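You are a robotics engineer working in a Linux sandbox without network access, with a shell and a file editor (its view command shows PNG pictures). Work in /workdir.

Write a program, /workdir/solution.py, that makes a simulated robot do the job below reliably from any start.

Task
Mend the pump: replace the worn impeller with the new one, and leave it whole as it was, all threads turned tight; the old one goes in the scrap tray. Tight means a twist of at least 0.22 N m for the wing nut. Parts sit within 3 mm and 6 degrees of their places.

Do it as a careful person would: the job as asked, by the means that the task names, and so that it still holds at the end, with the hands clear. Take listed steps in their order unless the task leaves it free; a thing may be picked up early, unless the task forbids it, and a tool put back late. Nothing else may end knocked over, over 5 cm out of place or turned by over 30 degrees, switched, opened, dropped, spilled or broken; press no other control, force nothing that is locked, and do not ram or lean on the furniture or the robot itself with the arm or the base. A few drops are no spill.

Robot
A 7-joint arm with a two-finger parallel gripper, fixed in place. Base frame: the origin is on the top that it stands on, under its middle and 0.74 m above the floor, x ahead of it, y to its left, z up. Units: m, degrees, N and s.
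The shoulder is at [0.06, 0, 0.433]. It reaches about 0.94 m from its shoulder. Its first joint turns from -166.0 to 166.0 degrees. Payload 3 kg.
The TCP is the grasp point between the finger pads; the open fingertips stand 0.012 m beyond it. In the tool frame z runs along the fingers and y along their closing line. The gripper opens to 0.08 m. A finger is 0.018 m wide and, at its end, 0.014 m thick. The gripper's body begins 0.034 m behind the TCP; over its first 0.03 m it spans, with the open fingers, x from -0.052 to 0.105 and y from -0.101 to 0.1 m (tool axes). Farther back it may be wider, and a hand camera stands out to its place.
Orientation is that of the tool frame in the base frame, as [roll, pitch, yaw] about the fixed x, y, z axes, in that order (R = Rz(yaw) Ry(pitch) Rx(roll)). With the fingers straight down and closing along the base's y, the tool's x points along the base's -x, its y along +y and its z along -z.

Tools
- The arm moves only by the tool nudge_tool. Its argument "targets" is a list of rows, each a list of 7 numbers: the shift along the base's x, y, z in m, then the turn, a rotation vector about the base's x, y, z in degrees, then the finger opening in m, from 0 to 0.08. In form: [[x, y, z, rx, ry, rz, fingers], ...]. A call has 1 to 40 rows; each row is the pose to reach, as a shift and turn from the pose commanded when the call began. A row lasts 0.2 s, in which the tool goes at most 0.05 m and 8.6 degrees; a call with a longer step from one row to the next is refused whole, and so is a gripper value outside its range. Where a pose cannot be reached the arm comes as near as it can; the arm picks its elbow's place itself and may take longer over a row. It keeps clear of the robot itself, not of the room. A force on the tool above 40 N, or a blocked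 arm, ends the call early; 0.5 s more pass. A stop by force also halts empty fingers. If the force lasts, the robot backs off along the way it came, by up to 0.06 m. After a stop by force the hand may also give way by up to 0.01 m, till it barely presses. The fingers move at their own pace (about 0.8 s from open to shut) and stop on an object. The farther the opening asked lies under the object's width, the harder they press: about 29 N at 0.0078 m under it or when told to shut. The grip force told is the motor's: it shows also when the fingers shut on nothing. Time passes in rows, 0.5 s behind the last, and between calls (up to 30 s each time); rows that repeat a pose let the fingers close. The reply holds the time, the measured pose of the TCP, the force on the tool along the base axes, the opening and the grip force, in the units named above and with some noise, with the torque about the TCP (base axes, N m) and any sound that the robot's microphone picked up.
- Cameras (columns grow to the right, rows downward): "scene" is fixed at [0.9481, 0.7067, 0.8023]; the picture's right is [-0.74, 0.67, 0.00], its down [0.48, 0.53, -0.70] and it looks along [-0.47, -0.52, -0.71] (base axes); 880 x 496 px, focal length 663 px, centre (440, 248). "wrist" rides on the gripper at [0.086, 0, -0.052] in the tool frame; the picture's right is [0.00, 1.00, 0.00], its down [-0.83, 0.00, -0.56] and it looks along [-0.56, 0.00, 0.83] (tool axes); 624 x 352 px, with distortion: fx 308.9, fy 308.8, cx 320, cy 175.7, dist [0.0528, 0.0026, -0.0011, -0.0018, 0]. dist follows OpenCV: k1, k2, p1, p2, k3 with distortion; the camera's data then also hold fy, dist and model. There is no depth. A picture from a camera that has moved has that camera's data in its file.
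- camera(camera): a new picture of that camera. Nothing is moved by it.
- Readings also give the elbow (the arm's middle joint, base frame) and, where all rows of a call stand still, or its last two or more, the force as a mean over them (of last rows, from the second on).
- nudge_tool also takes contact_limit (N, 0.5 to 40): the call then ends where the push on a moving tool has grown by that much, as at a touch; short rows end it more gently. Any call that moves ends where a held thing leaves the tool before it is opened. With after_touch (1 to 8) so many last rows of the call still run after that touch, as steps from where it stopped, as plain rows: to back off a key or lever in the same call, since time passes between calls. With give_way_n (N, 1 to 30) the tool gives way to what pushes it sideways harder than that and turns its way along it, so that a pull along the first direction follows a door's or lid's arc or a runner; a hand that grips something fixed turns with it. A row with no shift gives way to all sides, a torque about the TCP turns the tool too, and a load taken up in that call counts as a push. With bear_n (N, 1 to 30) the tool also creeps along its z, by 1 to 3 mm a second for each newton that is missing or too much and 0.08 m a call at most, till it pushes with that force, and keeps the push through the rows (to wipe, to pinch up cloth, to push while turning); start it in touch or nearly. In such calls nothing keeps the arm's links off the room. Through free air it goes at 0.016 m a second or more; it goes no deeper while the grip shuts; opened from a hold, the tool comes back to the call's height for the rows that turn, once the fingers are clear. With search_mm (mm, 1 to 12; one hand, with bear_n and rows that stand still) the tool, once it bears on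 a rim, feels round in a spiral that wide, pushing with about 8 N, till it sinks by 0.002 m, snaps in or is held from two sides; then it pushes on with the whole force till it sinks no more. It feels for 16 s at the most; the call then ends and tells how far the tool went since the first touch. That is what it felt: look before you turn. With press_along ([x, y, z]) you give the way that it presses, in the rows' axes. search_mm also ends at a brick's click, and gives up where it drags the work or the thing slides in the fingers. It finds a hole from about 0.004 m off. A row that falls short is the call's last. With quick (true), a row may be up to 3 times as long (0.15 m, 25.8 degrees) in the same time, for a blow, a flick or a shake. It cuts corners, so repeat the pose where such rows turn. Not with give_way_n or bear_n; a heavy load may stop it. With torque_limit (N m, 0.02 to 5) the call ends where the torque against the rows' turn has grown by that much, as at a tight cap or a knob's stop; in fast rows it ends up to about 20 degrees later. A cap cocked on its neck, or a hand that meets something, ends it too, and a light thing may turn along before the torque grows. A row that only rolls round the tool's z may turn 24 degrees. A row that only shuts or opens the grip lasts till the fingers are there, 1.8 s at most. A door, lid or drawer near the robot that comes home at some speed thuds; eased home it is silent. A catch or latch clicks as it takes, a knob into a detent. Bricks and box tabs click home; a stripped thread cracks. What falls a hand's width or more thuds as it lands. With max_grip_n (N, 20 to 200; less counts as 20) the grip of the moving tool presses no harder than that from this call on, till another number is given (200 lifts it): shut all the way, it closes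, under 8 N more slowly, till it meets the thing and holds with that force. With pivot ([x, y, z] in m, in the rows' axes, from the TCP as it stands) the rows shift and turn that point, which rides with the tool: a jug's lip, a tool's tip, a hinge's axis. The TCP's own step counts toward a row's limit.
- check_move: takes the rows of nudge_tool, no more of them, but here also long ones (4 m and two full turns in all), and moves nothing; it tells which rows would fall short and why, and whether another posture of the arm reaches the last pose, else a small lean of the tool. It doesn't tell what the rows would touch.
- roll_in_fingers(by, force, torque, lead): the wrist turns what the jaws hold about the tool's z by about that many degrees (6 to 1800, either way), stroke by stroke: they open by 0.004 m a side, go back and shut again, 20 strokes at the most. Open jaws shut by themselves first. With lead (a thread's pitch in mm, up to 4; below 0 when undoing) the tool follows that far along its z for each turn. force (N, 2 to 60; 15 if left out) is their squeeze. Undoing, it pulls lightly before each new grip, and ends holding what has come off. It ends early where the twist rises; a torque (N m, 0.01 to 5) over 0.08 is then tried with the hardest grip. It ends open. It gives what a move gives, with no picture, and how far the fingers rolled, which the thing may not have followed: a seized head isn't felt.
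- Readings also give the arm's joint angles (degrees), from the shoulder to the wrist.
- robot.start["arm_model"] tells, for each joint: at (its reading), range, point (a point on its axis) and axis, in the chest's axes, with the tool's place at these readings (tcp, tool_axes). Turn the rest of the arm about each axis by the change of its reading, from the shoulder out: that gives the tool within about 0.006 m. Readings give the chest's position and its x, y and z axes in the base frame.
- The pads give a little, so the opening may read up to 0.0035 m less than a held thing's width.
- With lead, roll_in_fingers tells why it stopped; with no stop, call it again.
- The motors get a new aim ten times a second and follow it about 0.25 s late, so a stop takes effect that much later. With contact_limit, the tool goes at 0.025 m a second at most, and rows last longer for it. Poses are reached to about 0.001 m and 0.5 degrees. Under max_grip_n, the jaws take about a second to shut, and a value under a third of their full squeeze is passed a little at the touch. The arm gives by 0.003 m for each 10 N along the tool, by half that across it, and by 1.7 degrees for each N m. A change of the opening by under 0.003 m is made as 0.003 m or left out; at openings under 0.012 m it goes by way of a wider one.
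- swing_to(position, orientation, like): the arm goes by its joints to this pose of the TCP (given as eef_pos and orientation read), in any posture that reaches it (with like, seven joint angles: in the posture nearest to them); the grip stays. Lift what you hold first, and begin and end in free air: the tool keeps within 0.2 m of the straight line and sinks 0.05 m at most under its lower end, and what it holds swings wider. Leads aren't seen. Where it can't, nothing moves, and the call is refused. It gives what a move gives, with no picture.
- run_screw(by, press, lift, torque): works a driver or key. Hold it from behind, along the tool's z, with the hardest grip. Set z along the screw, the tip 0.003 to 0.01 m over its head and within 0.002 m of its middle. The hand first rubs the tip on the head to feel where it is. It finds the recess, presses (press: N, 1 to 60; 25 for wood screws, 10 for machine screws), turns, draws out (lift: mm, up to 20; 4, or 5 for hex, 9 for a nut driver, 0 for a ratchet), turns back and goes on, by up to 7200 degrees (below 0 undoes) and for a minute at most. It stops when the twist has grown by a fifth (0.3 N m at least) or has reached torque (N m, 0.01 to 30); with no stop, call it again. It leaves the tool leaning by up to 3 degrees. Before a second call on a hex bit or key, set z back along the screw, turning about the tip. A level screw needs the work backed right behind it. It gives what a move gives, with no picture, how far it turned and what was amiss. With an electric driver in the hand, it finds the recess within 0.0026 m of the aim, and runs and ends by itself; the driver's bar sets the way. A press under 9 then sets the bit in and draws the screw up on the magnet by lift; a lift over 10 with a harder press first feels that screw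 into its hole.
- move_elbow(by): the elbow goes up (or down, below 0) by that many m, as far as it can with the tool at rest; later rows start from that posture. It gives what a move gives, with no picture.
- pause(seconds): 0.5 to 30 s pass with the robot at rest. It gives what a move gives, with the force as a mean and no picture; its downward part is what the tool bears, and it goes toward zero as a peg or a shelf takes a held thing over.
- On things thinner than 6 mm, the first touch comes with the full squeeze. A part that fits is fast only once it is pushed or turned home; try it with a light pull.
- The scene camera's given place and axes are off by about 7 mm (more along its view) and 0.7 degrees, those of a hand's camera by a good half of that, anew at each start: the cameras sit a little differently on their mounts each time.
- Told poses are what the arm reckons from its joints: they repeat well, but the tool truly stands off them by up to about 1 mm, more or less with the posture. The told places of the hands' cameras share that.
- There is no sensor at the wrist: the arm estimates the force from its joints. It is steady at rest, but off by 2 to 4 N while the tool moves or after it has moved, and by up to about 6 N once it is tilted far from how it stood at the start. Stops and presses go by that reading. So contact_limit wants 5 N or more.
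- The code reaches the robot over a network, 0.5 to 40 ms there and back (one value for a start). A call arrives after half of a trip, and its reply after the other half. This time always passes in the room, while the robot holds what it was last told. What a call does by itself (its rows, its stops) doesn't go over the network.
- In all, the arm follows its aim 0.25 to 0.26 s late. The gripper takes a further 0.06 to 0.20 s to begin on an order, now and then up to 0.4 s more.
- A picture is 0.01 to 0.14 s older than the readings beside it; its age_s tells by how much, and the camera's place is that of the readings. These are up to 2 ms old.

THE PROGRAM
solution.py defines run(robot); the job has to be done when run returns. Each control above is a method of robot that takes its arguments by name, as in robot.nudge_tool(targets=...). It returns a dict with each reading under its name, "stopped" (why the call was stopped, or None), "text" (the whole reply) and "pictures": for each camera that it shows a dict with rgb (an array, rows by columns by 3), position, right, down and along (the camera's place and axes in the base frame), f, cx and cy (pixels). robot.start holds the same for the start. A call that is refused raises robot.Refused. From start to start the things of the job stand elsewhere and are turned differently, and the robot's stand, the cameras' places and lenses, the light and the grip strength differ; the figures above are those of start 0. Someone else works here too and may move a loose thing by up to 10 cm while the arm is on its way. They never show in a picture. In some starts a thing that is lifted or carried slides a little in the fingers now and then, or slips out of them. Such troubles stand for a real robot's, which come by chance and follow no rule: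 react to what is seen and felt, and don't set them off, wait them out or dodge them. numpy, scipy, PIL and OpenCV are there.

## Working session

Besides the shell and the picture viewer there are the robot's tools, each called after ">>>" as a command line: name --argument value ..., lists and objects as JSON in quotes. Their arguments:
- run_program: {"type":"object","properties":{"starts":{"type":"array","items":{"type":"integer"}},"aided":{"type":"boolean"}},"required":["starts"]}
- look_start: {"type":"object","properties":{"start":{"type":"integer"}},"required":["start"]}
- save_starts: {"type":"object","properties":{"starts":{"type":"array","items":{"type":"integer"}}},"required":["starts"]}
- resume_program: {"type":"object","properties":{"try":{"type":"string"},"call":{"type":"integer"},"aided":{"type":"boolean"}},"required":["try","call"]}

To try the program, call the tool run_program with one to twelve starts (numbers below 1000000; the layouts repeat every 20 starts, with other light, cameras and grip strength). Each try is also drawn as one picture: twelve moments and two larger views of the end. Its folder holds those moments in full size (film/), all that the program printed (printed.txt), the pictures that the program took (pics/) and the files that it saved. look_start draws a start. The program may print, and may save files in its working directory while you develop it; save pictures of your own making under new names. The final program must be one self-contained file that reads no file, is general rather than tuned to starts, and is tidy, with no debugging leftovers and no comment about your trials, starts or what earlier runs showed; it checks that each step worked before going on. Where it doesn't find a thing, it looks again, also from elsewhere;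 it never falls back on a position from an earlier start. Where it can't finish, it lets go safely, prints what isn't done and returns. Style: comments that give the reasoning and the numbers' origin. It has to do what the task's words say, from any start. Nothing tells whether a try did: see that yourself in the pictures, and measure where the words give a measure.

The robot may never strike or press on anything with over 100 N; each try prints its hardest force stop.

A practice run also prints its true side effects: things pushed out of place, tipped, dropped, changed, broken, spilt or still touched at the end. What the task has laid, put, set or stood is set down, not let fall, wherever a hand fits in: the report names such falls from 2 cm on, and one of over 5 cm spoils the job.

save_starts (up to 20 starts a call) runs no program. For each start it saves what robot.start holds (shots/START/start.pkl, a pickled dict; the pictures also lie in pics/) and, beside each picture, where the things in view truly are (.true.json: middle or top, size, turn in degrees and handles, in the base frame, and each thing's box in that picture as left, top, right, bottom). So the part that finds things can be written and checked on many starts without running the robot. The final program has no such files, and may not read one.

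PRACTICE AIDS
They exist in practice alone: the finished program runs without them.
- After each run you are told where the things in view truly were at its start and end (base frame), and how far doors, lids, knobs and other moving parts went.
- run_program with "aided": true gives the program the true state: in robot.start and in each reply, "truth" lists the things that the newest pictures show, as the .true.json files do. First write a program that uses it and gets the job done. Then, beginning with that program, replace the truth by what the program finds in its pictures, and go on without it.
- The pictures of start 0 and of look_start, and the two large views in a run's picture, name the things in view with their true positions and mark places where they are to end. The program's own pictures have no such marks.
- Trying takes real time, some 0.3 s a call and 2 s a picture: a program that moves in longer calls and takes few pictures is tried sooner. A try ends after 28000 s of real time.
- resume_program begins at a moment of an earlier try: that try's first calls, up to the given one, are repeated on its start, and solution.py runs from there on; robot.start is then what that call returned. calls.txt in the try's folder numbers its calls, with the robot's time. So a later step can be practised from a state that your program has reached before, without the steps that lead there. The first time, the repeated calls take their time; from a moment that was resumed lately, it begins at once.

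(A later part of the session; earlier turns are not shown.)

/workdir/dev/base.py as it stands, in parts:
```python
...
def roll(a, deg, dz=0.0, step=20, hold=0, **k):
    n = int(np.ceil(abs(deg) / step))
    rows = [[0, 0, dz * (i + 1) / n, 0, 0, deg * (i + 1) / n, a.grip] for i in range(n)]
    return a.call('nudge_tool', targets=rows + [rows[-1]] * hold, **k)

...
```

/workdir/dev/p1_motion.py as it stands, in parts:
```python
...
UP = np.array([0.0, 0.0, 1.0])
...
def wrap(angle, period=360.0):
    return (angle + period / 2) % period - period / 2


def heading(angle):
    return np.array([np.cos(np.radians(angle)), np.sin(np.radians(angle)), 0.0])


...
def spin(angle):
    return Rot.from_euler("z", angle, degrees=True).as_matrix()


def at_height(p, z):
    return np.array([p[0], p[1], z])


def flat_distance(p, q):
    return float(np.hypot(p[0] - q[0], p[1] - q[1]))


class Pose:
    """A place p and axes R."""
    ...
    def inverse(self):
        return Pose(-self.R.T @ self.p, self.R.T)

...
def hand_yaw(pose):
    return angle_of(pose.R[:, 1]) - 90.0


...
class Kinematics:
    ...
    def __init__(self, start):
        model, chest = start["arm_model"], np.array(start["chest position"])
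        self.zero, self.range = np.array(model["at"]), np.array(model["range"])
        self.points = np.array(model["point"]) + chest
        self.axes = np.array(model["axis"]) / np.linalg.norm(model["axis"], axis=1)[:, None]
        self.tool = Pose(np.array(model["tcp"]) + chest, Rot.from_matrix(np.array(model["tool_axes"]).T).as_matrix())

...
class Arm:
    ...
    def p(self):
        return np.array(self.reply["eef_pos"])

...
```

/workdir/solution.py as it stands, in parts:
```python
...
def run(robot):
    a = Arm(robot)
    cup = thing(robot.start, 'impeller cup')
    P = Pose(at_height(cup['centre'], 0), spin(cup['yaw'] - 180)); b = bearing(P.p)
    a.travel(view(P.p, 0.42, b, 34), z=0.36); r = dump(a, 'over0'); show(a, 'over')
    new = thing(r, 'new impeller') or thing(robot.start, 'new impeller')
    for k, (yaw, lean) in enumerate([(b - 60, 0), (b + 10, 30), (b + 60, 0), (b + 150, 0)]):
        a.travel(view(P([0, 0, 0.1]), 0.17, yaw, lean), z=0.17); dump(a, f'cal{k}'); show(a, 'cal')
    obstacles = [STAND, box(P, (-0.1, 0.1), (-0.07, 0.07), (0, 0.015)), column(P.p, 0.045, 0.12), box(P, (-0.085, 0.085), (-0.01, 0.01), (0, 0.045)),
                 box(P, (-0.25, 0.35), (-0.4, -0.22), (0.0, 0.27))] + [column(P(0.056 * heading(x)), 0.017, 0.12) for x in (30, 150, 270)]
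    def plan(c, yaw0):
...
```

View /tmp/m1.png

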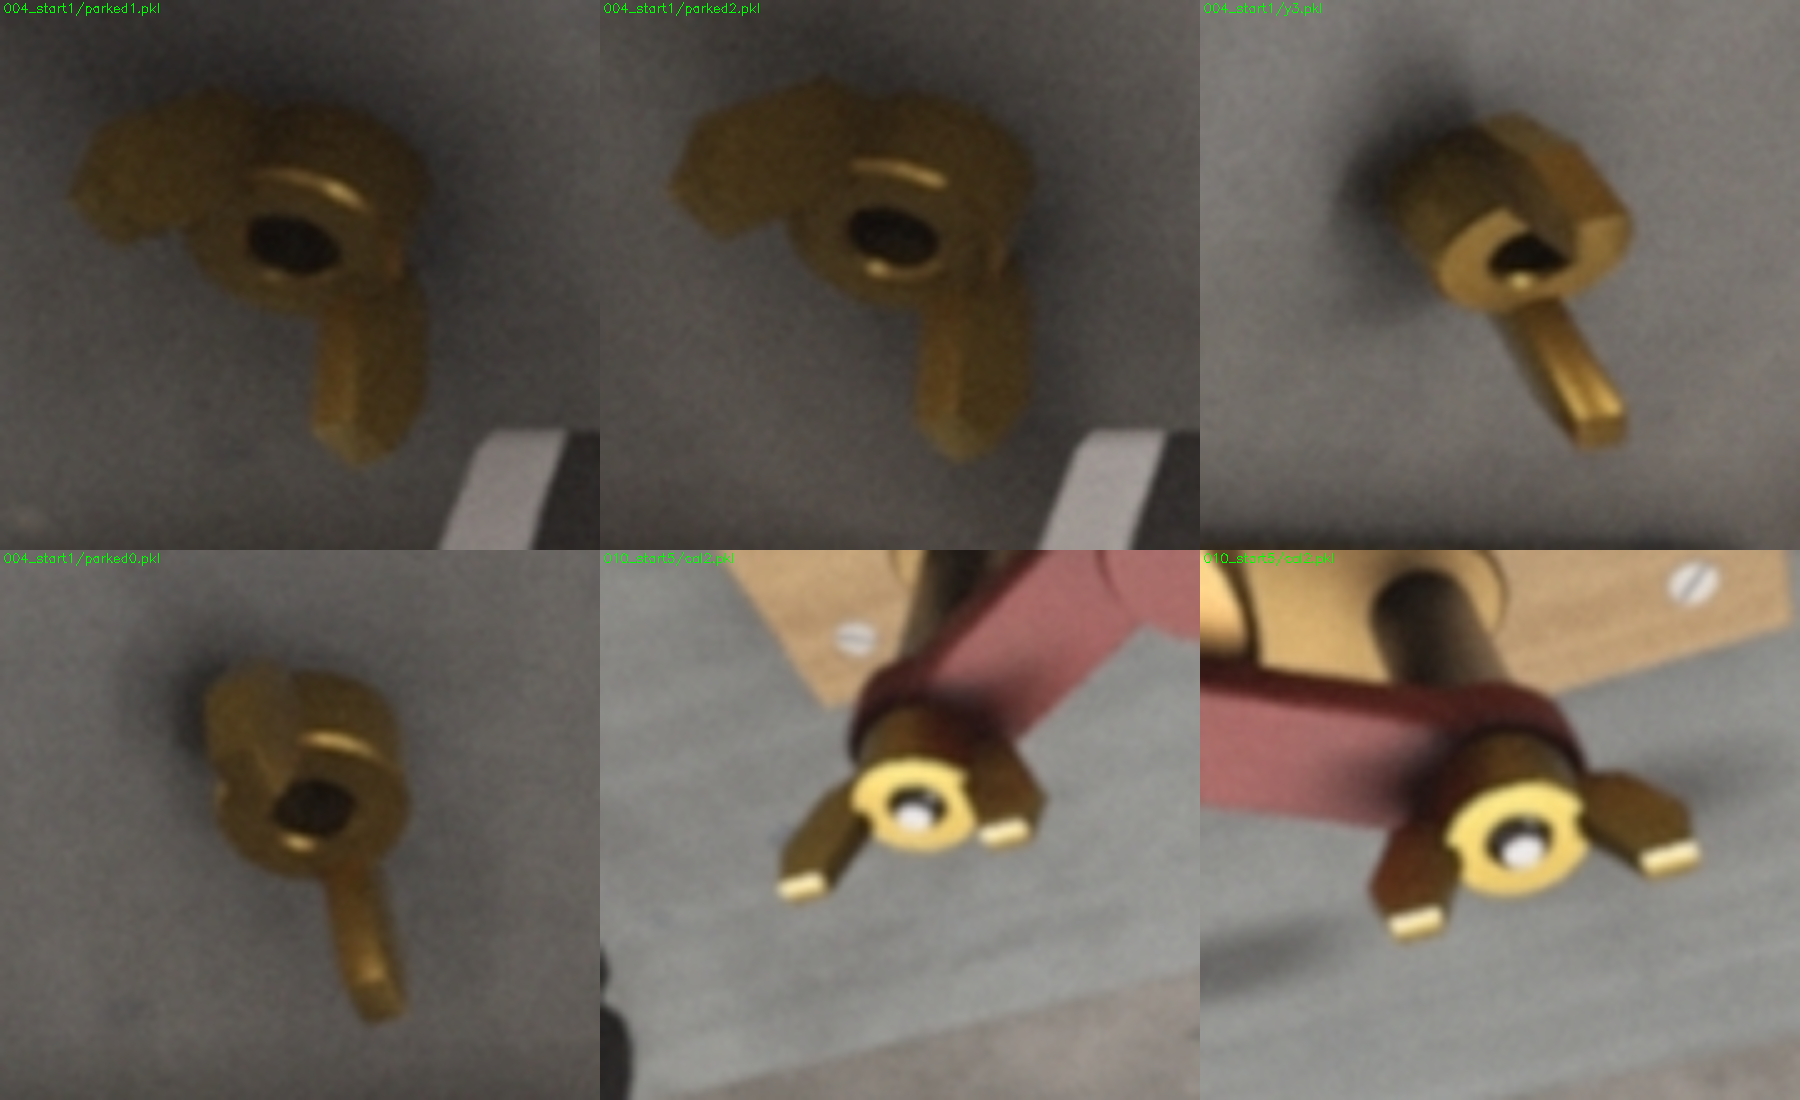

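```bash
cd /workdir; cat > dev/p3_sight.py <<'EOF'


# ---------------------------------------------------------------- seeing

class Picture:
    """A picture with its camera. Colours are kept as log ratios, which shade doesn't change."""

    def __init__(self, data, mount=None, white=None):
        self.rgb = data["rgb"]
        self.told = Pose(data["position"], Rot.from_matrix(np.c_[data["right"], data["down"], data["along"]]).as_matrix())
        self.camera = self.told @ mount if mount else self.told
        self.lens = np.array([[data["f"], 0, data["cx"]], [0, data.get("fy", data["f"]), data["cy"]], [0, 0, 1.0]])
        self.dist = np.array(data.get("dist", np.zeros(5)), float)
        self.size = np.array(self.rgb.shape[1::-1])
        # The offset keeps the grain in deep shadow from looking like colour.
        logs = np.log(cv2.GaussianBlur(self.rgb.astype(np.float32), (0, 0), 0.7) + 4)
        ratios = logs[..., ::2] - logs[..., 1:2]
        self.white = self.grey_of(ratios) if white is None else white
        self.red, self.blue = np.moveaxis(ratios - self.white, -1, 0)

    @staticmethod
    def grey_of(ratios):
        """The colour cast: the commonest colour near neutral, which is the bench's."""
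        ratios, grey = ratios[::4, ::4].reshape(-1, 2), np.zeros(2, np.float32)
        for reach in (0.35, 0.2, 0.12, 0.08):
            near = np.linalg.norm(ratios - grey, axis=1) < reach
            grey = np.median(ratios[near], axis=0) if near.any() else grey
        return grey

    def project(self, points, camera=None):
        camera = camera or self.camera
        local = (np.asarray(points, float) - camera.p) @ camera.R
        depth = np.maximum(local[..., 2], 0.01)
        x, y = local[..., 0] / depth, local[..., 1] / depth
        k1, k2, p1, p2, k3 = self.dist
        r2 = np.minimum(x * x + y * y, 4.0)
        radial = 1 + r2 * (k1 + r2 * (k2 + r2 * k3))
        x, y = x * radial + 2 * p1 * x * y + p2 * (r2 + 2 * x * x), y * radial + p1 * (r2 + 2 * y * y) + 2 * p2 * x * y
        return np.stack([x, y], -1) * np.diag(self.lens)[:2] + self.lens[:2, 2]

    def rays(self, pixels):
        flat = cv2.undistortPoints(np.asarray(pixels, float).reshape(-1, 1, 2), self.lens, self.dist)[:, 0]
        return np.c_[flat, np.ones(len(flat))] @ self.camera.R.T

    def on_level(self, pixel, z):
        ray = self.rays(pixel)[0]
        return self.camera.p + ray * (z - self.camera.p[2]) / ray[2]

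    def shows(self, pixels, margin=2):
        return np.all((pixels >= margin) & (pixels < self.size - margin), axis=-1)


def sample(image, pixels):
    pixels = pixels.astype(np.float32)
    return cv2.remap(image, pixels[..., 0], pixels[..., 1], cv2.INTER_LINEAR, borderMode=cv2.BORDER_REPLICATE)


def drum(radius, bottom, top, x=0.0, sides=24):
    ring = np.array([radius * heading(360.0 * k / sides) + [x, 0, 0] for k in range(sides)])
    return np.vstack([ring + UP * bottom, ring + UP * top])


def plate(corners, thickness):
    """An upright plate with these (x, z) corners."""
    return np.array([[x, side * thickness / 2, z] for x, z in corners for side in (-1, 1)])


def star(count, *pieces):
    return [piece @ spin(360.0 * k / count).T for k in range(count) for piece in pieces]


class Shape:
    """A thing's outside as convex pieces about the middle of its foot, and its colour.

    `hue` weighs the red and blue log ratios so that grey gives 0 and the thing about 1 or more."""

    def __init__(self, name, pieces, period, hue):
        self.name, self.pieces, self.period, self.hue = name, pieces, period, hue
        self.corners = np.vstack(pieces)
        self.radius, self.height = np.hypot(*self.corners[:, :2].T).max(), self.corners[:, 2].max()

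    def likeness(self, picture):
        return np.clip(self.hue[0] * picture.red + self.hue[1] * picture.blue, 0, 1.2)

    def hulls(self, picture, pose):
        """Each piece's outline in the picture, as corners of the shape and as pixels."""
        for piece in self.pieces:
            pixels = picture.project(pose(piece))
            order = cv2.convexHull(pixels.astype(np.float32), returnPoints=False)[:, 0]
            yield piece[order], pixels[order]

    def outline(self, picture, pose):
        """Points of the shape along its outline, 2 pixels apart, and the outward directions there."""
        points, pixels, normals, owner, walls = [], [], [], [], []
        for k, (corners, hull) in enumerate(self.hulls(picture, pose)):
            sides = np.roll(hull, -1, 0) - hull
            length = np.linalg.norm(sides, axis=1) + 1e-9
            outward = np.c_[sides[:, 1], -sides[:, 0]] / length[:, None]
            way = np.r_[0, np.cumsum(length)]
            stops = np.arange(0, way[-1], max(2.0, way[-1] / 300))
            side = np.searchsorted(way, stops, "right") - 1
            share = ((stops - way[side]) / length[side])[:, None]
            points.append(corners[side] + share * (np.roll(corners, -1, 0) - corners)[side])
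            pixels.append(hull[side] + share * sides[side])
            normals.append(outward[side])
            owner.append(np.full(len(side), k))
            walls.append((outward, np.sum(outward * hull, 1)))
        points, pixels, normals, owner = map(np.concatenate, (points, pixels, normals, owner))
        free = picture.shows(pixels, 4)
        for k, (outward, offset) in enumerate(walls):
            free &= (owner == k) | (((pixels + 2 * normals) @ outward.T - offset).max(1) > 1.0)
        return points[free], normals[free]

    def edges(self, picture, pose, reach):
        """Outline points, their directions, the pixels where the colour ends, and the share that has such an end."""
        points, normals = self.outline(picture, pose)
        if len(points) < 8:
            return points[:0], normals[:0], normals[:0], 0.0
        pixels = picture.project(pose(points))
        along = np.arange(-reach - 2, reach + 2.1, 0.25)
        profile = sample(self.likeness(picture), pixels[:, None] + along[:, None] * normals[:, None])
        total = np.cumsum(profile, axis=1) - profile / 2
        inside, outside = (total[:, 8:-8] - total[:, :-16]) / 8, (total[:, 16:] - total[:, 8:-8]) / 8
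        at, rows = np.argmax(inside - outside, axis=1), np.arange(len(points))
        good = ((inside - outside)[rows, at] > 0.2) & (at > 0) & (at < inside.shape[1] - 1)
        found = pixels + along[at + 8, None] * normals
        return points[good], normals[good], found[good], good.mean()

    def slide(self, picture, likeness, pose, reach):
        """Slide the shape's silhouette over the picture by up to `reach` m. Returns the best match and its pose."""
        hulls = [hull for _, hull in self.hulls(picture, pose)]
        middle = pose(UP * self.height / 2)
        scale = picture.lens[0, 0] / np.linalg.norm(middle - picture.camera.p)
        rim, window = int(3 + 0.2 * self.radius * scale), int(2 + reach * scale)
        low = np.floor(np.vstack(hulls).min(0)).astype(int) - rim
        size = np.ceil(np.vstack(hulls).max(0)).astype(int) + rim - low
        if size.max() > picture.size[0]:
            return 0.0, pose
        silhouette = np.zeros(size[::-1], np.uint8)
        for hull in hulls:
            cv2.fillConvexPoly(silhouette, np.round((hull - low) * 16).astype(np.int32), 255, cv2.LINE_AA, 4)
        silhouette = cv2.GaussianBlur(silhouette.astype(np.float32) / 255, (0, 0), 1.0)
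        silhouette -= silhouette.mean()
        patch = cv2.warpAffine(likeness, np.c_[np.eye(2), window - low], tuple(size + 2 * window))
        # Correlation, with a floor under the spread so that faint stains don't count.
        mean, square = (cv2.blur(image, tuple(size), anchor=(0, 0))[:2 * window + 1, :2 * window + 1]
                        for image in (patch, patch * patch))
        spread = np.sqrt(np.maximum(square - mean * mean, 0) + 0.05 * silhouette.var())
        match = cv2.matchTemplate(patch, silhouette, cv2.TM_CCORR) / (silhouette.size * silhouette.std() * spread)
        _, score, _, at = cv2.minMaxLoc(match)
        moved = picture.on_level(picture.project(middle) + np.array(at) - window, middle[2])
        return score, pose.moved(moved - middle)

    def search(self, picture, near, reach, z=0.0):
        """Where the shape may stand at the height z within `reach` of a place: (match, pose), best first."""
        likeness, cell = self.likeness(picture), max(self.radius, 0.03)
        steps = np.arange(-np.ceil(reach / cell - 0.5), np.ceil(reach / cell - 0.5) + 1) * cell
        places = np.array([[near[0] + x, near[1] + y, z] for x in steps for y in steps if np.hypot(x, y) < reach + cell])
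        spots = np.array([[x, y, self.height / 2] for x in np.linspace(-cell, cell, 15) for y in np.linspace(-cell, cell, 15)])
        pixels = picture.project(places[:, None] + spots * [0.6, 0.6, 1])
        coloured = ((sample(likeness, pixels) > 0.5) & picture.shows(pixels)).sum(1) >= 4
        yaws = np.arange(0, self.period, np.clip(0.25 / self.radius, 6, 15)) if self.period else [0.0]
        found = []
        for place in places[coloured]:
            score, pose = max((self.slide(picture, likeness, Pose(place, spin(yaw)), 0.7 * cell) for yaw in yaws),
                              key=lambda hit: hit[0])
            if score > 0.4 and flat_distance(pose.p, near) < reach:
                found.append((score, pose))
        best = []
        for score, pose in sorted(found, key=lambda hit: -hit[0]):
            if all(flat_distance(pose.p, other.p) > self.radius for _, other in best):
                best.append((score, pose))
        return best

    def fit(self, pictures, pose, play=(0.02, 0.02, 0, 0, 0, 30)):
        """Lay the outline on the colour's edges. `play` tells how far each of the three shifts (m) and
        turns (degrees) may be off. Returns the pose and the share of the outline that is borne out."""
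        play = np.array(play, float) * [1, 1, 1, 1, 1, self.period > 0]
        start, x, free = pose, np.zeros(np.count_nonzero(play)), np.diag(play)[:, play > 0]

        def posed(x):
            return start.moved(*np.split(free @ x, 2))

        for reach in (6, 4, 2, 2):
            seen = [(picture, self.edges(picture, posed(x), reach)) for picture in pictures]
            x = least_squares(lambda x: np.concatenate([misses(q, posed(x), e) for q, e in seen] + [x]),
                              x, loss="cauchy", f_scale=reach / 4, max_nfev=8).x
        return posed(x), float(np.mean([edges[3] for _, edges in seen]))


def misses(picture, pose, edges, camera=None):
    """How many pixels the outline lies off the edges that were found for it."""
    points, normals, found, _ = edges
    return np.sum((picture.project(pose(points), camera) - found) * normals, axis=1)
EOF
cat > dev/p4_parts.py <<'EOF'


# ---------------------------------------------------------------- the parts

STUD_CIRCLE = 0.056
YOKE = Shape("yoke", star(3, plate([(0, 0), (0, 0.007), (STUD_CIRCLE, 0), (STUD_CIRCLE, 0.007)], 0.014),
                          drum(0.0103, 0, 0.007, STUD_CIRCLE)) + [drum(0.012, 0, 0.024)], 120, (1.8, 1.8))
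CUP = Shape("cup", [np.vstack([drum(0.029, 0, 0.030, sides=48), drum(0.027, 0, 0.032, sides=48)])], 0, (0.7, -1.2))
IMPELLER = Shape("new impeller", star(6, plate([(0, 0), (0, 0.02), (0.021, 0), (0.021, 0.02)], 0.003),
                                      drum(0.0022, 0, 0.02, 0.0208, 8)) + [drum(0.0115, 0, 0.02)], 60, (-1.0, 1.2))
NUT = Shape("wing nut", star(2, plate([(0.006, 0.002), (0.014, 0.007), (0.017, 0.014), (0.015, 0.018), (0.011, 0.017), (0.006, 0.009)], 0.003))
            + [drum(0.008, 0, 0.009)], 180, (0.0, -1.5))
TRAY = Shape("tray", [np.vstack([drum(0.012, 0, 0.03, sides=12) + [x, y, 0] for x in (-0.063, 0.063) for y in (-0.043, 0.043)])],
             180, (-0.8, -1.3))
EOF
cat > dev/lib.py <<'EOF'
import glob, os, pickle, json
for _f in sorted(glob.glob('/workdir/dev/p[1-4]_*.py')): exec(compile(open(_f).read(), _f, 'exec'))
def load(f): return pickle.load(open(f, 'rb'))
def tr(d, name): return [t for t in d['truth'] if t['name'] == name]
def true_pump(truth):
    c = [t for t in truth if t['name'] == 'impeller cup'][0]
    return Pose(at_height(c['centre'], 0), spin(c['yaw'] - 180))
def draw(pic, items, sc=3, crop=None):
    im = cv2.resize(np.ascontiguousarray(pic.rgb[..., ::-1]), None, fx=sc, fy=sc, interpolation=cv2.INTER_CUBIC)
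    allp = []
    for shape, pose in items:
        pts, _ = shape.outline(pic, pose); uv = (pic.project(pose(pts)) + 0.5) * sc - 0.5; allp.append(uv)
        for u in uv: cv2.circle(im, tuple(np.round(u).astype(int)), 1, (0, 255, 0), -1)
        for u in (shape.edges(pic, pose, 2)[2] + 0.5) * sc - 0.5: cv2.circle(im, tuple(np.round(u).astype(int)), 1, (255, 0, 255), -1)
    if crop:
        c = np.vstack(allp); c = (c.min(0) + c.max(0)) / 2 if len(c) else np.array(im.shape[1::-1]) / 2
        im = cv2.getRectSubPix(im, (crop, crop), tuple(map(float, np.round(c))))
    return im
def sheet(ims, cols, out='/tmp/m1.png'):
    h = max(i.shape[0] for i in ims); w = max(i.shape[1] for i in ims); rows = (len(ims) + cols - 1) // cols
    W = np.zeros((rows * h, cols * w, 3), np.uint8)
    for k, i in enumerate(ims): W[k // cols * h:k // cols * h + i.shape[0], k % cols * w:k % cols * w + i.shape[1]] = i
    cv2.imwrite(out, W)
EOF
cat > /tmp/t1.py <<'EOF'
exec(open('/workdir/dev/lib.py').read())
import time
ims=[]
for s in (0,5,6,11,12,15,18,19):
    d=load(f'runs/010_start{s}/over0.pkl'); P=true_pump(d['truth']); pic=Picture(d['pic'])
    t=time.time(); hits=YOKE.search(pic,P.p+[0.02,-0.03,0],0.1,0.093); t1=time.time()-t
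    pose,q=YOKE.fit([pic],hits[0][1])
    print(s,pic.white.round(2),[round(h[0],2) for h in hits],'t %.2f %.2f'%(t1,time.time()-t-t1),((pose.p-P.p)*1000).round(1),round(wrap(pose.yaw-P.yaw-30,120),2),round(q,2))
    ims.append(draw(pic,[(YOKE,pose)],3,450))
sheet(ims,4)
EOF
python3 /tmp/t1.py
```

```text
0 [ 0.09 -0.11] [0.76] t 0.21 0.02 [-1.4 -3.5 93. ] -0.46 0.66
5 [ 0.01 -0.03] [0.77] t 0.20 0.02 [-2.8  1.  93. ] 0.44 0.59
6 [ 0.02 -0.01] [0.75] t 0.18 0.02 [ 1.   5.2 93. ] 0.43 0.66
11 [ 0.03 -0.11] [0.75] t 0.36 0.02 [ 2.3  0.9 93. ] -0.7 0.6
12 [ 0.04 -0.05] [0.74] t 0.24 0.02 [ 1.8 -2.3 93. ] -0.14 0.67
15 [ 0.08 -0.12] [0.76] t 0.19 0.02 [ 1.1  2.6 93. ] 0.34 0.58
18 [-0.02 -0.04] [0.78] t 0.24 0.02 [ 5.   1.2 93. ] -0.67 0.71
19 [ 0.02 -0.07] [0.77] t 0.18 0.02 [ 1.7 -2.  93. ] 1.09 0.65
```

View /tmp/m1.png

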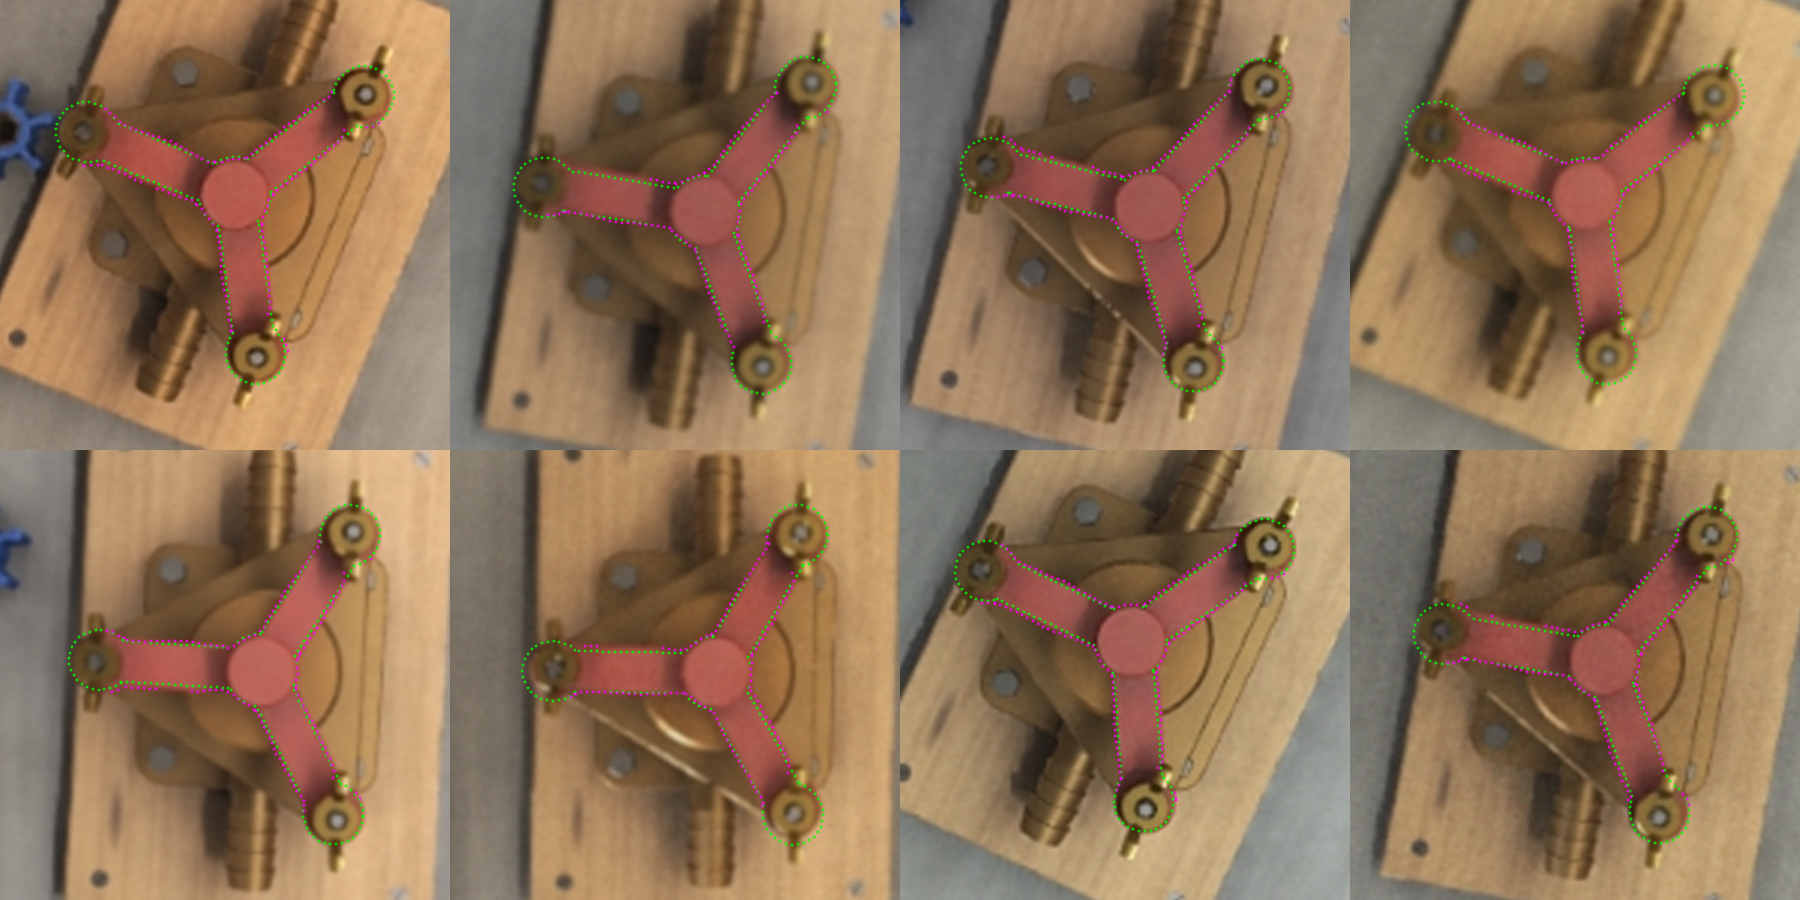

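```bash
cd /workdir; cat > /tmp/t2.py <<'EOF'
exec(open('/workdir/dev/lib.py').read())
def yoke(w,t,e,k,h,c=STUD_CIRCLE):
    return Shape("yoke", star(3, plate([(0, 0), (0, t), (c, 0), (c, t)], w), drum(e, 0, t, c)) + [drum(k, 0, h)], 120, (1.8, 1.8))
def calibrate(shape,pics,pose):
    play=np.array([.003,.003,.003,.5,.5,.5,.01,.01,3.])
    x=np.zeros(9)
    def un(x):
        v=x*play
        return Pose(np.zeros(3)).moved(v[:3],v[3:6]), pose.moved([v[6],v[7],0],[0,0,v[8]])
    for reach in (12,8,4,2,2):
        m,q=un(x)
        for p in pics: p.camera=p.told@m
        seen=[(p,shape.edges(p,q,reach)) for p in pics]
        def res(x):
            m,q=un(x)
            return np.concatenate([misses(p,q,e,p.told@m) for p,e in seen]+[x])
        r=least_squares(res,x,loss='cauchy',f_scale=reach/4,max_nfev=10); x=r.x
    m,q=un(x)
    for p in pics: p.camera=p.told@m
    return m,q,x*play,np.median(np.abs(r.fun)),[round(e[3],2) for _,e in seen]
S=(0,5,6,11,12,15,18,19)
data={}
for s in S:
    d=load(f'runs/010_start{s}/over0.pkl'); P=true_pump(d['truth']); pic=Picture(d['pic'])
    data[s]=(P,[pic]+[Picture(load(f'runs/010_start{s}/cal{k}.pkl')['pic'],white=pic.white) for k in range(4)])
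dims=np.array([0.016,0.007,0.0105,0.012,0.024])
for it in range(3):
    Y=yoke(*dims); fits={}
    for s in S:
        P,pics=data[s]
        for p in pics: p.camera=p.told
        q0,_=Y.fit(pics[:1],Pose(at_height(P.p,0.093),spin(P.yaw+30)))
        m,q,v,med,qual=calibrate(Y,pics,q0); fits[s]=q
        if it==2: print(s,(v[:3]*1000).round(1),v[3:6].round(2),'pump err',(P.inverse()(q.p)*1000).round(2)[:2],round(wrap(q.yaw-P.yaw-30,120),2),round(med,2),qual)
    def cost(d):
        Y=yoke(*d); c=0
        for s in S:
            for p in data[s][1][1:]:
                e=Y.edges(p,fits[s],3); c+=np.mean(np.minimum(misses(p,fits[s],e)**2,2))
        return c
    for k in range(5):
        g=[-0.0006,-0.0003,0,0.0003,0.0006]; c=[cost(dims+np.eye(5)[k]*a) for a in g]; pp=np.polyfit(g,c,2)
        dims[k]+=np.clip(-pp[1]/2/pp[0],-.0008,.0008) if pp[0]>0 else g[int(np.argmin(c))]
    print(dims.round(5))
ims=[draw(p,[(Y,fits[s])],2,600) for s in (5,18) for p in data[s][1][1:]]
sheet(ims,4)
EOF
time python3 /tmp/t2.py
```

```text
[0.01586 0.0069  0.01037 0.01161 0.02339]
[0.01578 0.00682 0.01027 0.01157 0.02312]
0 [ 0.4 -0.4 -4.8] [-0.49  0.4  -0.36] pump err [ 0.08 -0.05] 0.26 0.48 [np.float64(0.67), np.float64(0.79), np.float64(0.74), np.float64(0.72), np.float64(0.76)]
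5 [-2.2  0.6 -2. ] [-0.41  0.1  -0.38] pump err [-0.25 -0.05] 0.22 0.5 [np.float64(0.66), np.float64(0.81), np.float64(0.72), np.float64(0.63), np.float64(0.73)]
6 [-1.9 -3.7  0.6] [ 0.13  0.01 -0.4 ] pump err [0.19 0.17] 0.35 0.26 [np.float64(0.68), np.float64(0.8), np.float64(0.74), np.float64(0.78), np.float64(0.79)]
11 [  0.4  -3.5 -10.7] [ 0.01  0.   -0.17] pump err [-0.62  0.15] -0.18 0.49 [np.float64(0.65), np.float64(0.78), np.float64(0.69), np.float64(0.7), np.float64(0.73)]
12 [-0.4 -4.9 -1.8] [-0.33  0.04 -0.66] pump err [ 0.4  -0.64] 0.83 0.49 [np.float64(0.68), np.float64(0.8), np.float64(0.74), np.float64(0.72), np.float64(0.76)]
15 [ -0.4   0.5 -10.7] [-0.43 -0.05 -0.54] pump err [-0.35  0.79] 0.46 0.48 [np.float64(0.67), np.float64(0.8), np.float64(0.73), np.float64(0.75), np.float64(0.79)]
18 [ 0.3 -5.4  1.4] [-0.16  0.03 -0.75] pump err [ 0.75 -0.15] 0.47 0.48 [np.float64(0.7), np.float64(0.79), np.float64(0.74), np.float64(0.77), np.float64(0.77)]
19 [ 3.   0.6 -3.3] [ 0.17 -0.03 -0.11] pump err [0.45 0.67] 0.36 0.49 [np.float64(0.68), np.float64(0.82), np.float64(0.74), np.float64(0.72), np.float64(0.78)]
[0.01575 0.00675 0.0102  0.01157 0.02293]
real	0m9.294s
user	0m13.516s
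sys	0m0.138s
```

View /tmp/m1.png

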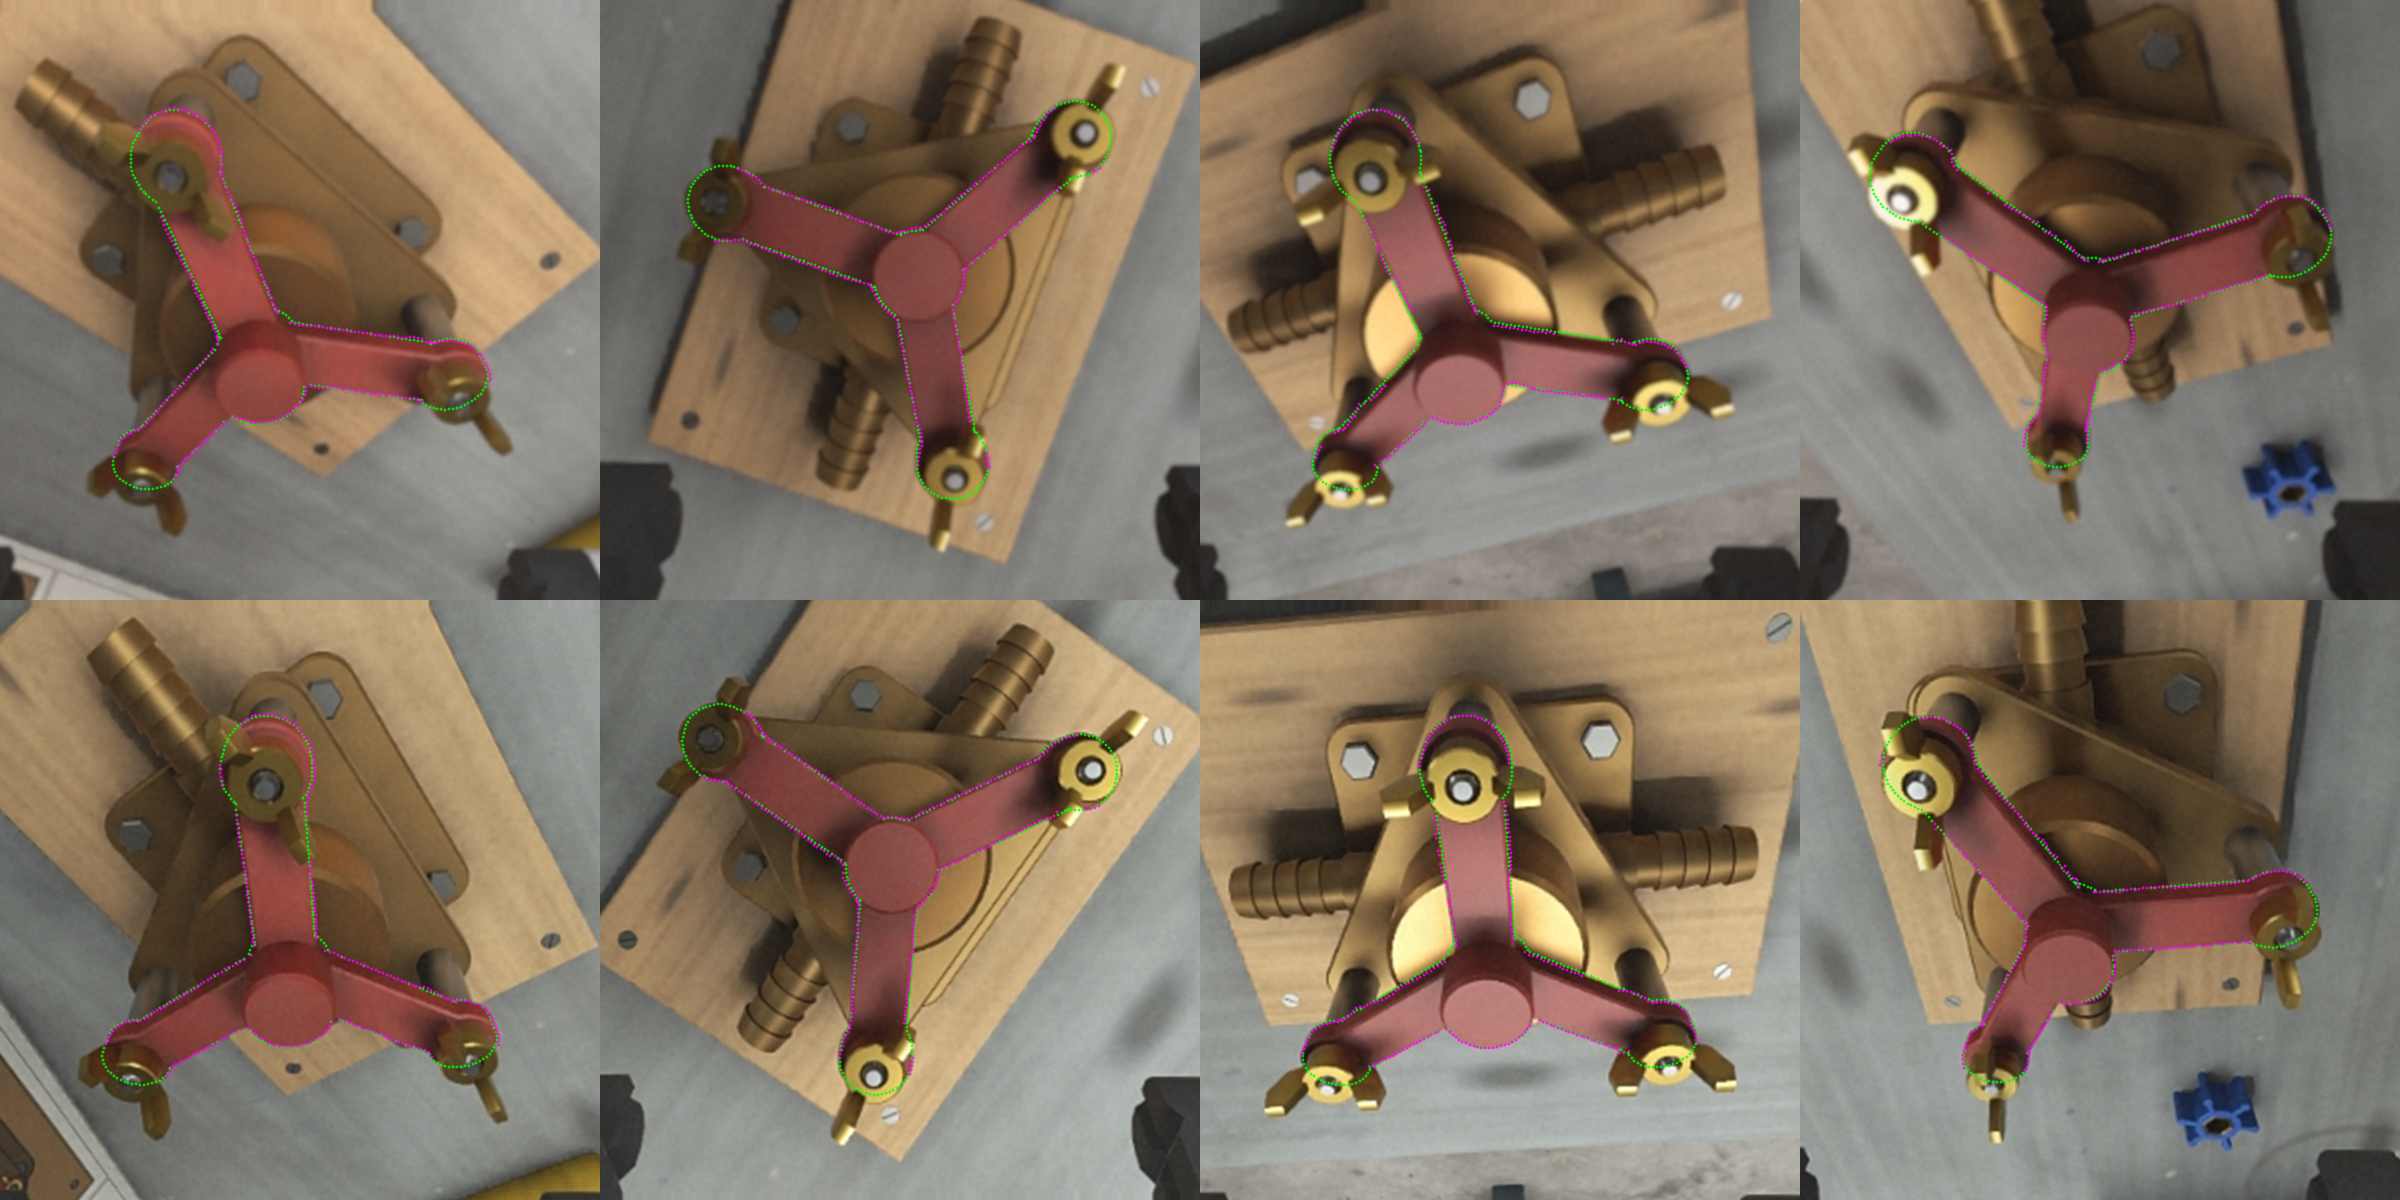

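```bash
cd /workdir; python3 - <<'EOF'
import re
s=open('dev/p4_parts.py').read()
s=s.replace('''(STUD_CIRCLE, 0.007)], 0.014),
                          drum(0.0103, 0, 0.007, STUD_CIRCLE)) + [drum(0.012, 0, 0.024)]''','''(STUD_CIRCLE, 0.007)], 0.0158),
                          drum(0.0103, 0, 0.007, STUD_CIRCLE)) + [drum(0.0117, 0, 0.0235)]''')
open('dev/p4_parts.py','w').write(s)
EOF
cat >> dev/p3_sight.py <<'EOF'


def calibrate(pictures, shape, pose):
    """Where the hand camera truly sits, and where the shape stands, from views of it from several sides.

    The camera's told place is off by some millimetres, most of all along its view, and half a degree."""
    play = np.array([0.003, 0.003, 0.006, 0.4, 0.4, 0.4, 0.01, 0.01, 3.0])

    def unpack(x):
        x = x * play
        return Pose(np.zeros(3)).moved(x[:3], x[3:6]), pose.moved([x[6], x[7], 0], [0, 0, x[8]])

    def errors(x):
        mount, placed = unpack(x)
        return np.concatenate([misses(q, placed, edges, q.told @ mount) for q, edges in seen] + [x])

    x = np.zeros(9)
    for reach in (14, 8, 4, 2, 2):
        mount, placed = unpack(x)
        for picture in pictures:
            picture.camera = picture.told @ mount
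        seen = [(picture, shape.edges(picture, placed, reach)) for picture in pictures]
        x = least_squares(errors, x, loss="cauchy", f_scale=reach / 4, max_nfev=10).x
    return (*unpack(x), min(edges[3] for _, edges in seen))
EOF
cat >> dev/lib.py <<'EOF'
def cal010(s):
    d=load(f'/workdir/runs/010_start{s}/over0.pkl'); P=true_pump(d['truth']); pic=Picture(d['pic'])
    pics=[pic]+[Picture(load(f'/workdir/runs/010_start{s}/cal{k}.pkl')['pic'],white=pic.white) for k in range(4)]
    q0,_=YOKE.fit(pics[:1],Pose(at_height(P.p,0.093),spin(P.yaw+30)))
    m,q,qual=calibrate(pics,YOKE,q0)
    return m,pic.white,P,q,pics
EOF
cat > /tmp/t3.py <<'EOF'
exec(open('/workdir/dev/lib.py').read())
def imp(t,r,b,h,H):
    return Shape("new impeller", star(6, plate([(0, 0), (0, H), (r, 0), (r, H)], t), drum(b, 0, H, r, 8)) + [drum(h, 0, H)], 60, (-1.0, 1.2))
items=[]
for s in (0,5,6,11,12,15,18,19):
    m,w,P,q,_=cal010(s)
    for f in sorted(glob.glob(f'runs/010_start{s}/[fnl][ae]*.pkl')):
        d=load(f); t=tr(d,'new impeller')
        if not t or t[0]['tilt']>2: continue
        pic=Picture(d['pic'],m,w); t=t[0]
        hits=IMPELLER.search(pic,np.array(t['centre'])+[0.01,0.01,0],0.05)
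        if not hits: print(f,'none'); continue
        pose,qual=IMPELLER.fit([pic],hits[0][1]); items.append([f,pic,pose,t,hits[0][0],d])
dims=np.array([0.003,0.0208,0.0022,0.0115,0.02])
for it in range(3):
    def cost(d):
        Y=imp(*d); c=0
        for f,p,pose,*_ in items[::2]:
            e=Y.edges(p,pose,3); c+=np.mean(np.minimum(misses(p,pose,e)**2,2)) if len(e[0]) else 0
        return c
    for k in range(5):
        g=[-0.0006,-0.0003,0,0.0003,0.0006]; c=[cost(dims+np.eye(5)[k]*a) for a in g]; pp=np.polyfit(g,c,2)
        dims[k]+=np.clip(-pp[1]/2/pp[0],-.0008,.0008) if pp[0]>0 else g[int(np.argmin(c))]
    print(dims.round(5)); Y=imp(*dims)
    for i in items: i[2],qual=Y.fit([i[1]],i[2]); i.append(qual)
for f,p,pose,t,sc,d,*q in items:
    H=Pose(d['p'],d['R']); e=(pose.p-at_height(t['centre'],0))@spin(hand_yaw(H))
    print(f[9:],'%.2f %.2f'%(sc,q[-1]),(e[:2]*1000).round(1),round(wrap(pose.yaw-t['yaw'],60),1))
sheet([draw(i[1],[(Y,i[2])],3,380) for i in items[::3]],6)
EOF
time python3 /tmp/t3.py
```

```text
[0.00313 0.02067 0.00225 0.0121  0.01995]
[0.00306 0.02059 0.0023  0.0127  0.01978]
[0.0031  0.02055 0.00235 0.01257 0.01974]
start0/far0_0.pkl 0.74 1.00 [0.4 0.6] 0.8
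start0/far1_0.pkl 0.77 0.84 [ 0.2 -0.1] 0.3
start0/far2_0.pkl 0.76 0.97 [ 0.7 -0.2] 0.2
start0/left0.pkl 0.77 0.95 [0.1 0.4] 0.1
start0/left1.pkl 0.77 0.99 [0.7 0.3] 0.3
start0/left2.pkl 0.76 0.92 [0.3 0.7] 0.3
start0/near0_0.pkl 0.73 1.00 [0.1 0.5] 0.6
start0/near1_0.pkl 0.75 0.83 [-0.2  0.5] 0.2
start0/near2_0.pkl 0.77 0.99 [0.6 0.3] 0.3
start5/far0_0.pkl 0.72 0.86 [0.3 0.9] -0.1
start5/far1_0.pkl 0.75 0.84 [0.6 0.8] 0.7
start5/far2_0.pkl 0.77 0.94 [-0.4  0.3] 0.5
start5/far2_1.pkl 0.77 1.00 [ 0.5 -0.1] 0.2
start5/left0.pkl 0.75 0.93 [0.1 1. ] 0.8
start5/left1.pkl 0.77 0.98 [0.3 0.4] 0.7
start5/left2.pkl 0.76 0.93 [0.1 0.8] 0.7
start5/near0_0.pkl 0.66 0.66 [0.3 0.4] 0.3
start5/near1_0.pkl 0.75 0.84 [0.9 1. ] 0.8
start5/near2_0.pkl 0.72 0.66 [0.3 0.9] 0.1
start5/near2_1.pkl 0.78 1.00 [1.  0.1] 0.2
start6/far0_0.pkl 0.72 0.93 [0.5 0. ] 0.8
start6/far1_0.pkl 0.78 0.96 [ 0.9 -0.4] 0.5
start6/far2_0.pkl 0.75 0.98 [ 0.3 -0.8] 0.8
start6/left0.pkl 0.77 0.94 [0.8 0.3] 0.5
start6/left1.pkl 0.75 1.00 [ 0.9 -0.6] 0.8
start6/left2.pkl 0.76 0.90 [1.4 0.2] 0.1
start6/near0_0.pkl 0.69 0.90 [ 0.4 -0.1] 0.9
start6/near1_0.pkl 0.77 0.95 [0.8 0.1] 0.5
start6/near2_0.pkl 0.76 1.00 [ 0.5 -0.5] 0.9
start11/far0_0.pkl 0.81 1.00 [ 0.8 -0.7] 0.9
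start11/far0_1.pkl 0.81 1.00 [ 0.5 -1.2] 0.2
start11/far0_2.pkl 0.80 1.00 [ 0.5 -1.1] 0.2
start11/far1_0.pkl 0.76 0.87 [0.8 0.2] -0.0
start11/far2_0.pkl 0.77 0.93 [ 0.4 -0. ] 1.0
start11/left0.pkl 0.78 0.96 [0.4 0.7] -0.1
start11/left1.pkl 0.76 0.93 [1.  0.6] 0.9
start11/left2.pkl 0.76 0.95 [0.7 0.7] -0.1
start11/near0_0.pkl 0.81 1.00 [ 2.8 -1.7] 0.9
start11/near0_2.pkl 0.81 1.00 [ 1.8 -0.2] 0.5
start11/near1_0.pkl 0.77 0.83 [1.3 0.6] -0.3
start11/near2_0.pkl 0.77 0.93 [0.8 0.4] 0.9
start12/far0_0.pkl 0.72 0.90 [ 0.3 -0.6] 0.9
start12/near0_0.pkl 0.70 0.84 [-0.  -0.4] 0.9
start15/far0_0.pkl 0.78 0.94 [0.7 0.8] 0.7
start15/near0_0.pkl 0.75 0.93 [0.6 1.2] 0.9
start18/far0_0.pkl 0.73 0.96 [1.1 0.8] 0.2
start18/far1_0.pkl 0.77 0.85 [ 0.1 -0.8] 0.1
start18/far2_0.pkl 0.77 0.96 [ 0.8 -0.4] 0.4
start18/far2_1.pkl 0.81 1.00 [0.4 0.4] 0.6
start18/left0.pkl 0.77 0.95 [ 1.5 -0.1] -0.1
start18/left1.pkl 0.77 1.00 [ 1.5 -0.1] 0.4
start18/left2.pkl 0.77 0.96 [ 1.6 -0.4] 0.2
start18/near0_0.pkl 0.72 0.94 [0.8 0.6] 0.2
start18/near1_0.pkl 0.78 0.89 [ 1.  -0.5] 0.1
start18/near2_0.pkl 0.78 0.98 [ 2.3 -1.6] 0.7
start18/near2_1.pkl 0.83 1.00 [1.  0.7] 0.7
start19/far0_0.pkl 0.70 0.94 [1.7 0.9] 1.2
start19/far1_0.pkl 0.76 0.95 [ 1.  -1.2] 1.3
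start19/far2_0.pkl 0.78 0.99 [ 1.3 -0.4] 1.4
start19/left0.pkl 0.77 0.97 [1.2 1.2] 1.3
start19/left1.pkl 0.78 0.99 [ 1.5 -0. ] 1.3
start19/left2.pkl 0.76 0.97 [1.5 0.3] 1.1
start19/near0_0.pkl 0.69 0.80 [1.3 0.6] 1.0
start19/near1_0.pkl 0.75 0.92 [ 1.2 -0.5] 1.4
start19/near2_0.pkl 0.78 1.00 [1.3 0.3] 1.2
real	0m19.412s
user	0m21.060s
sys	0m0.234s
```

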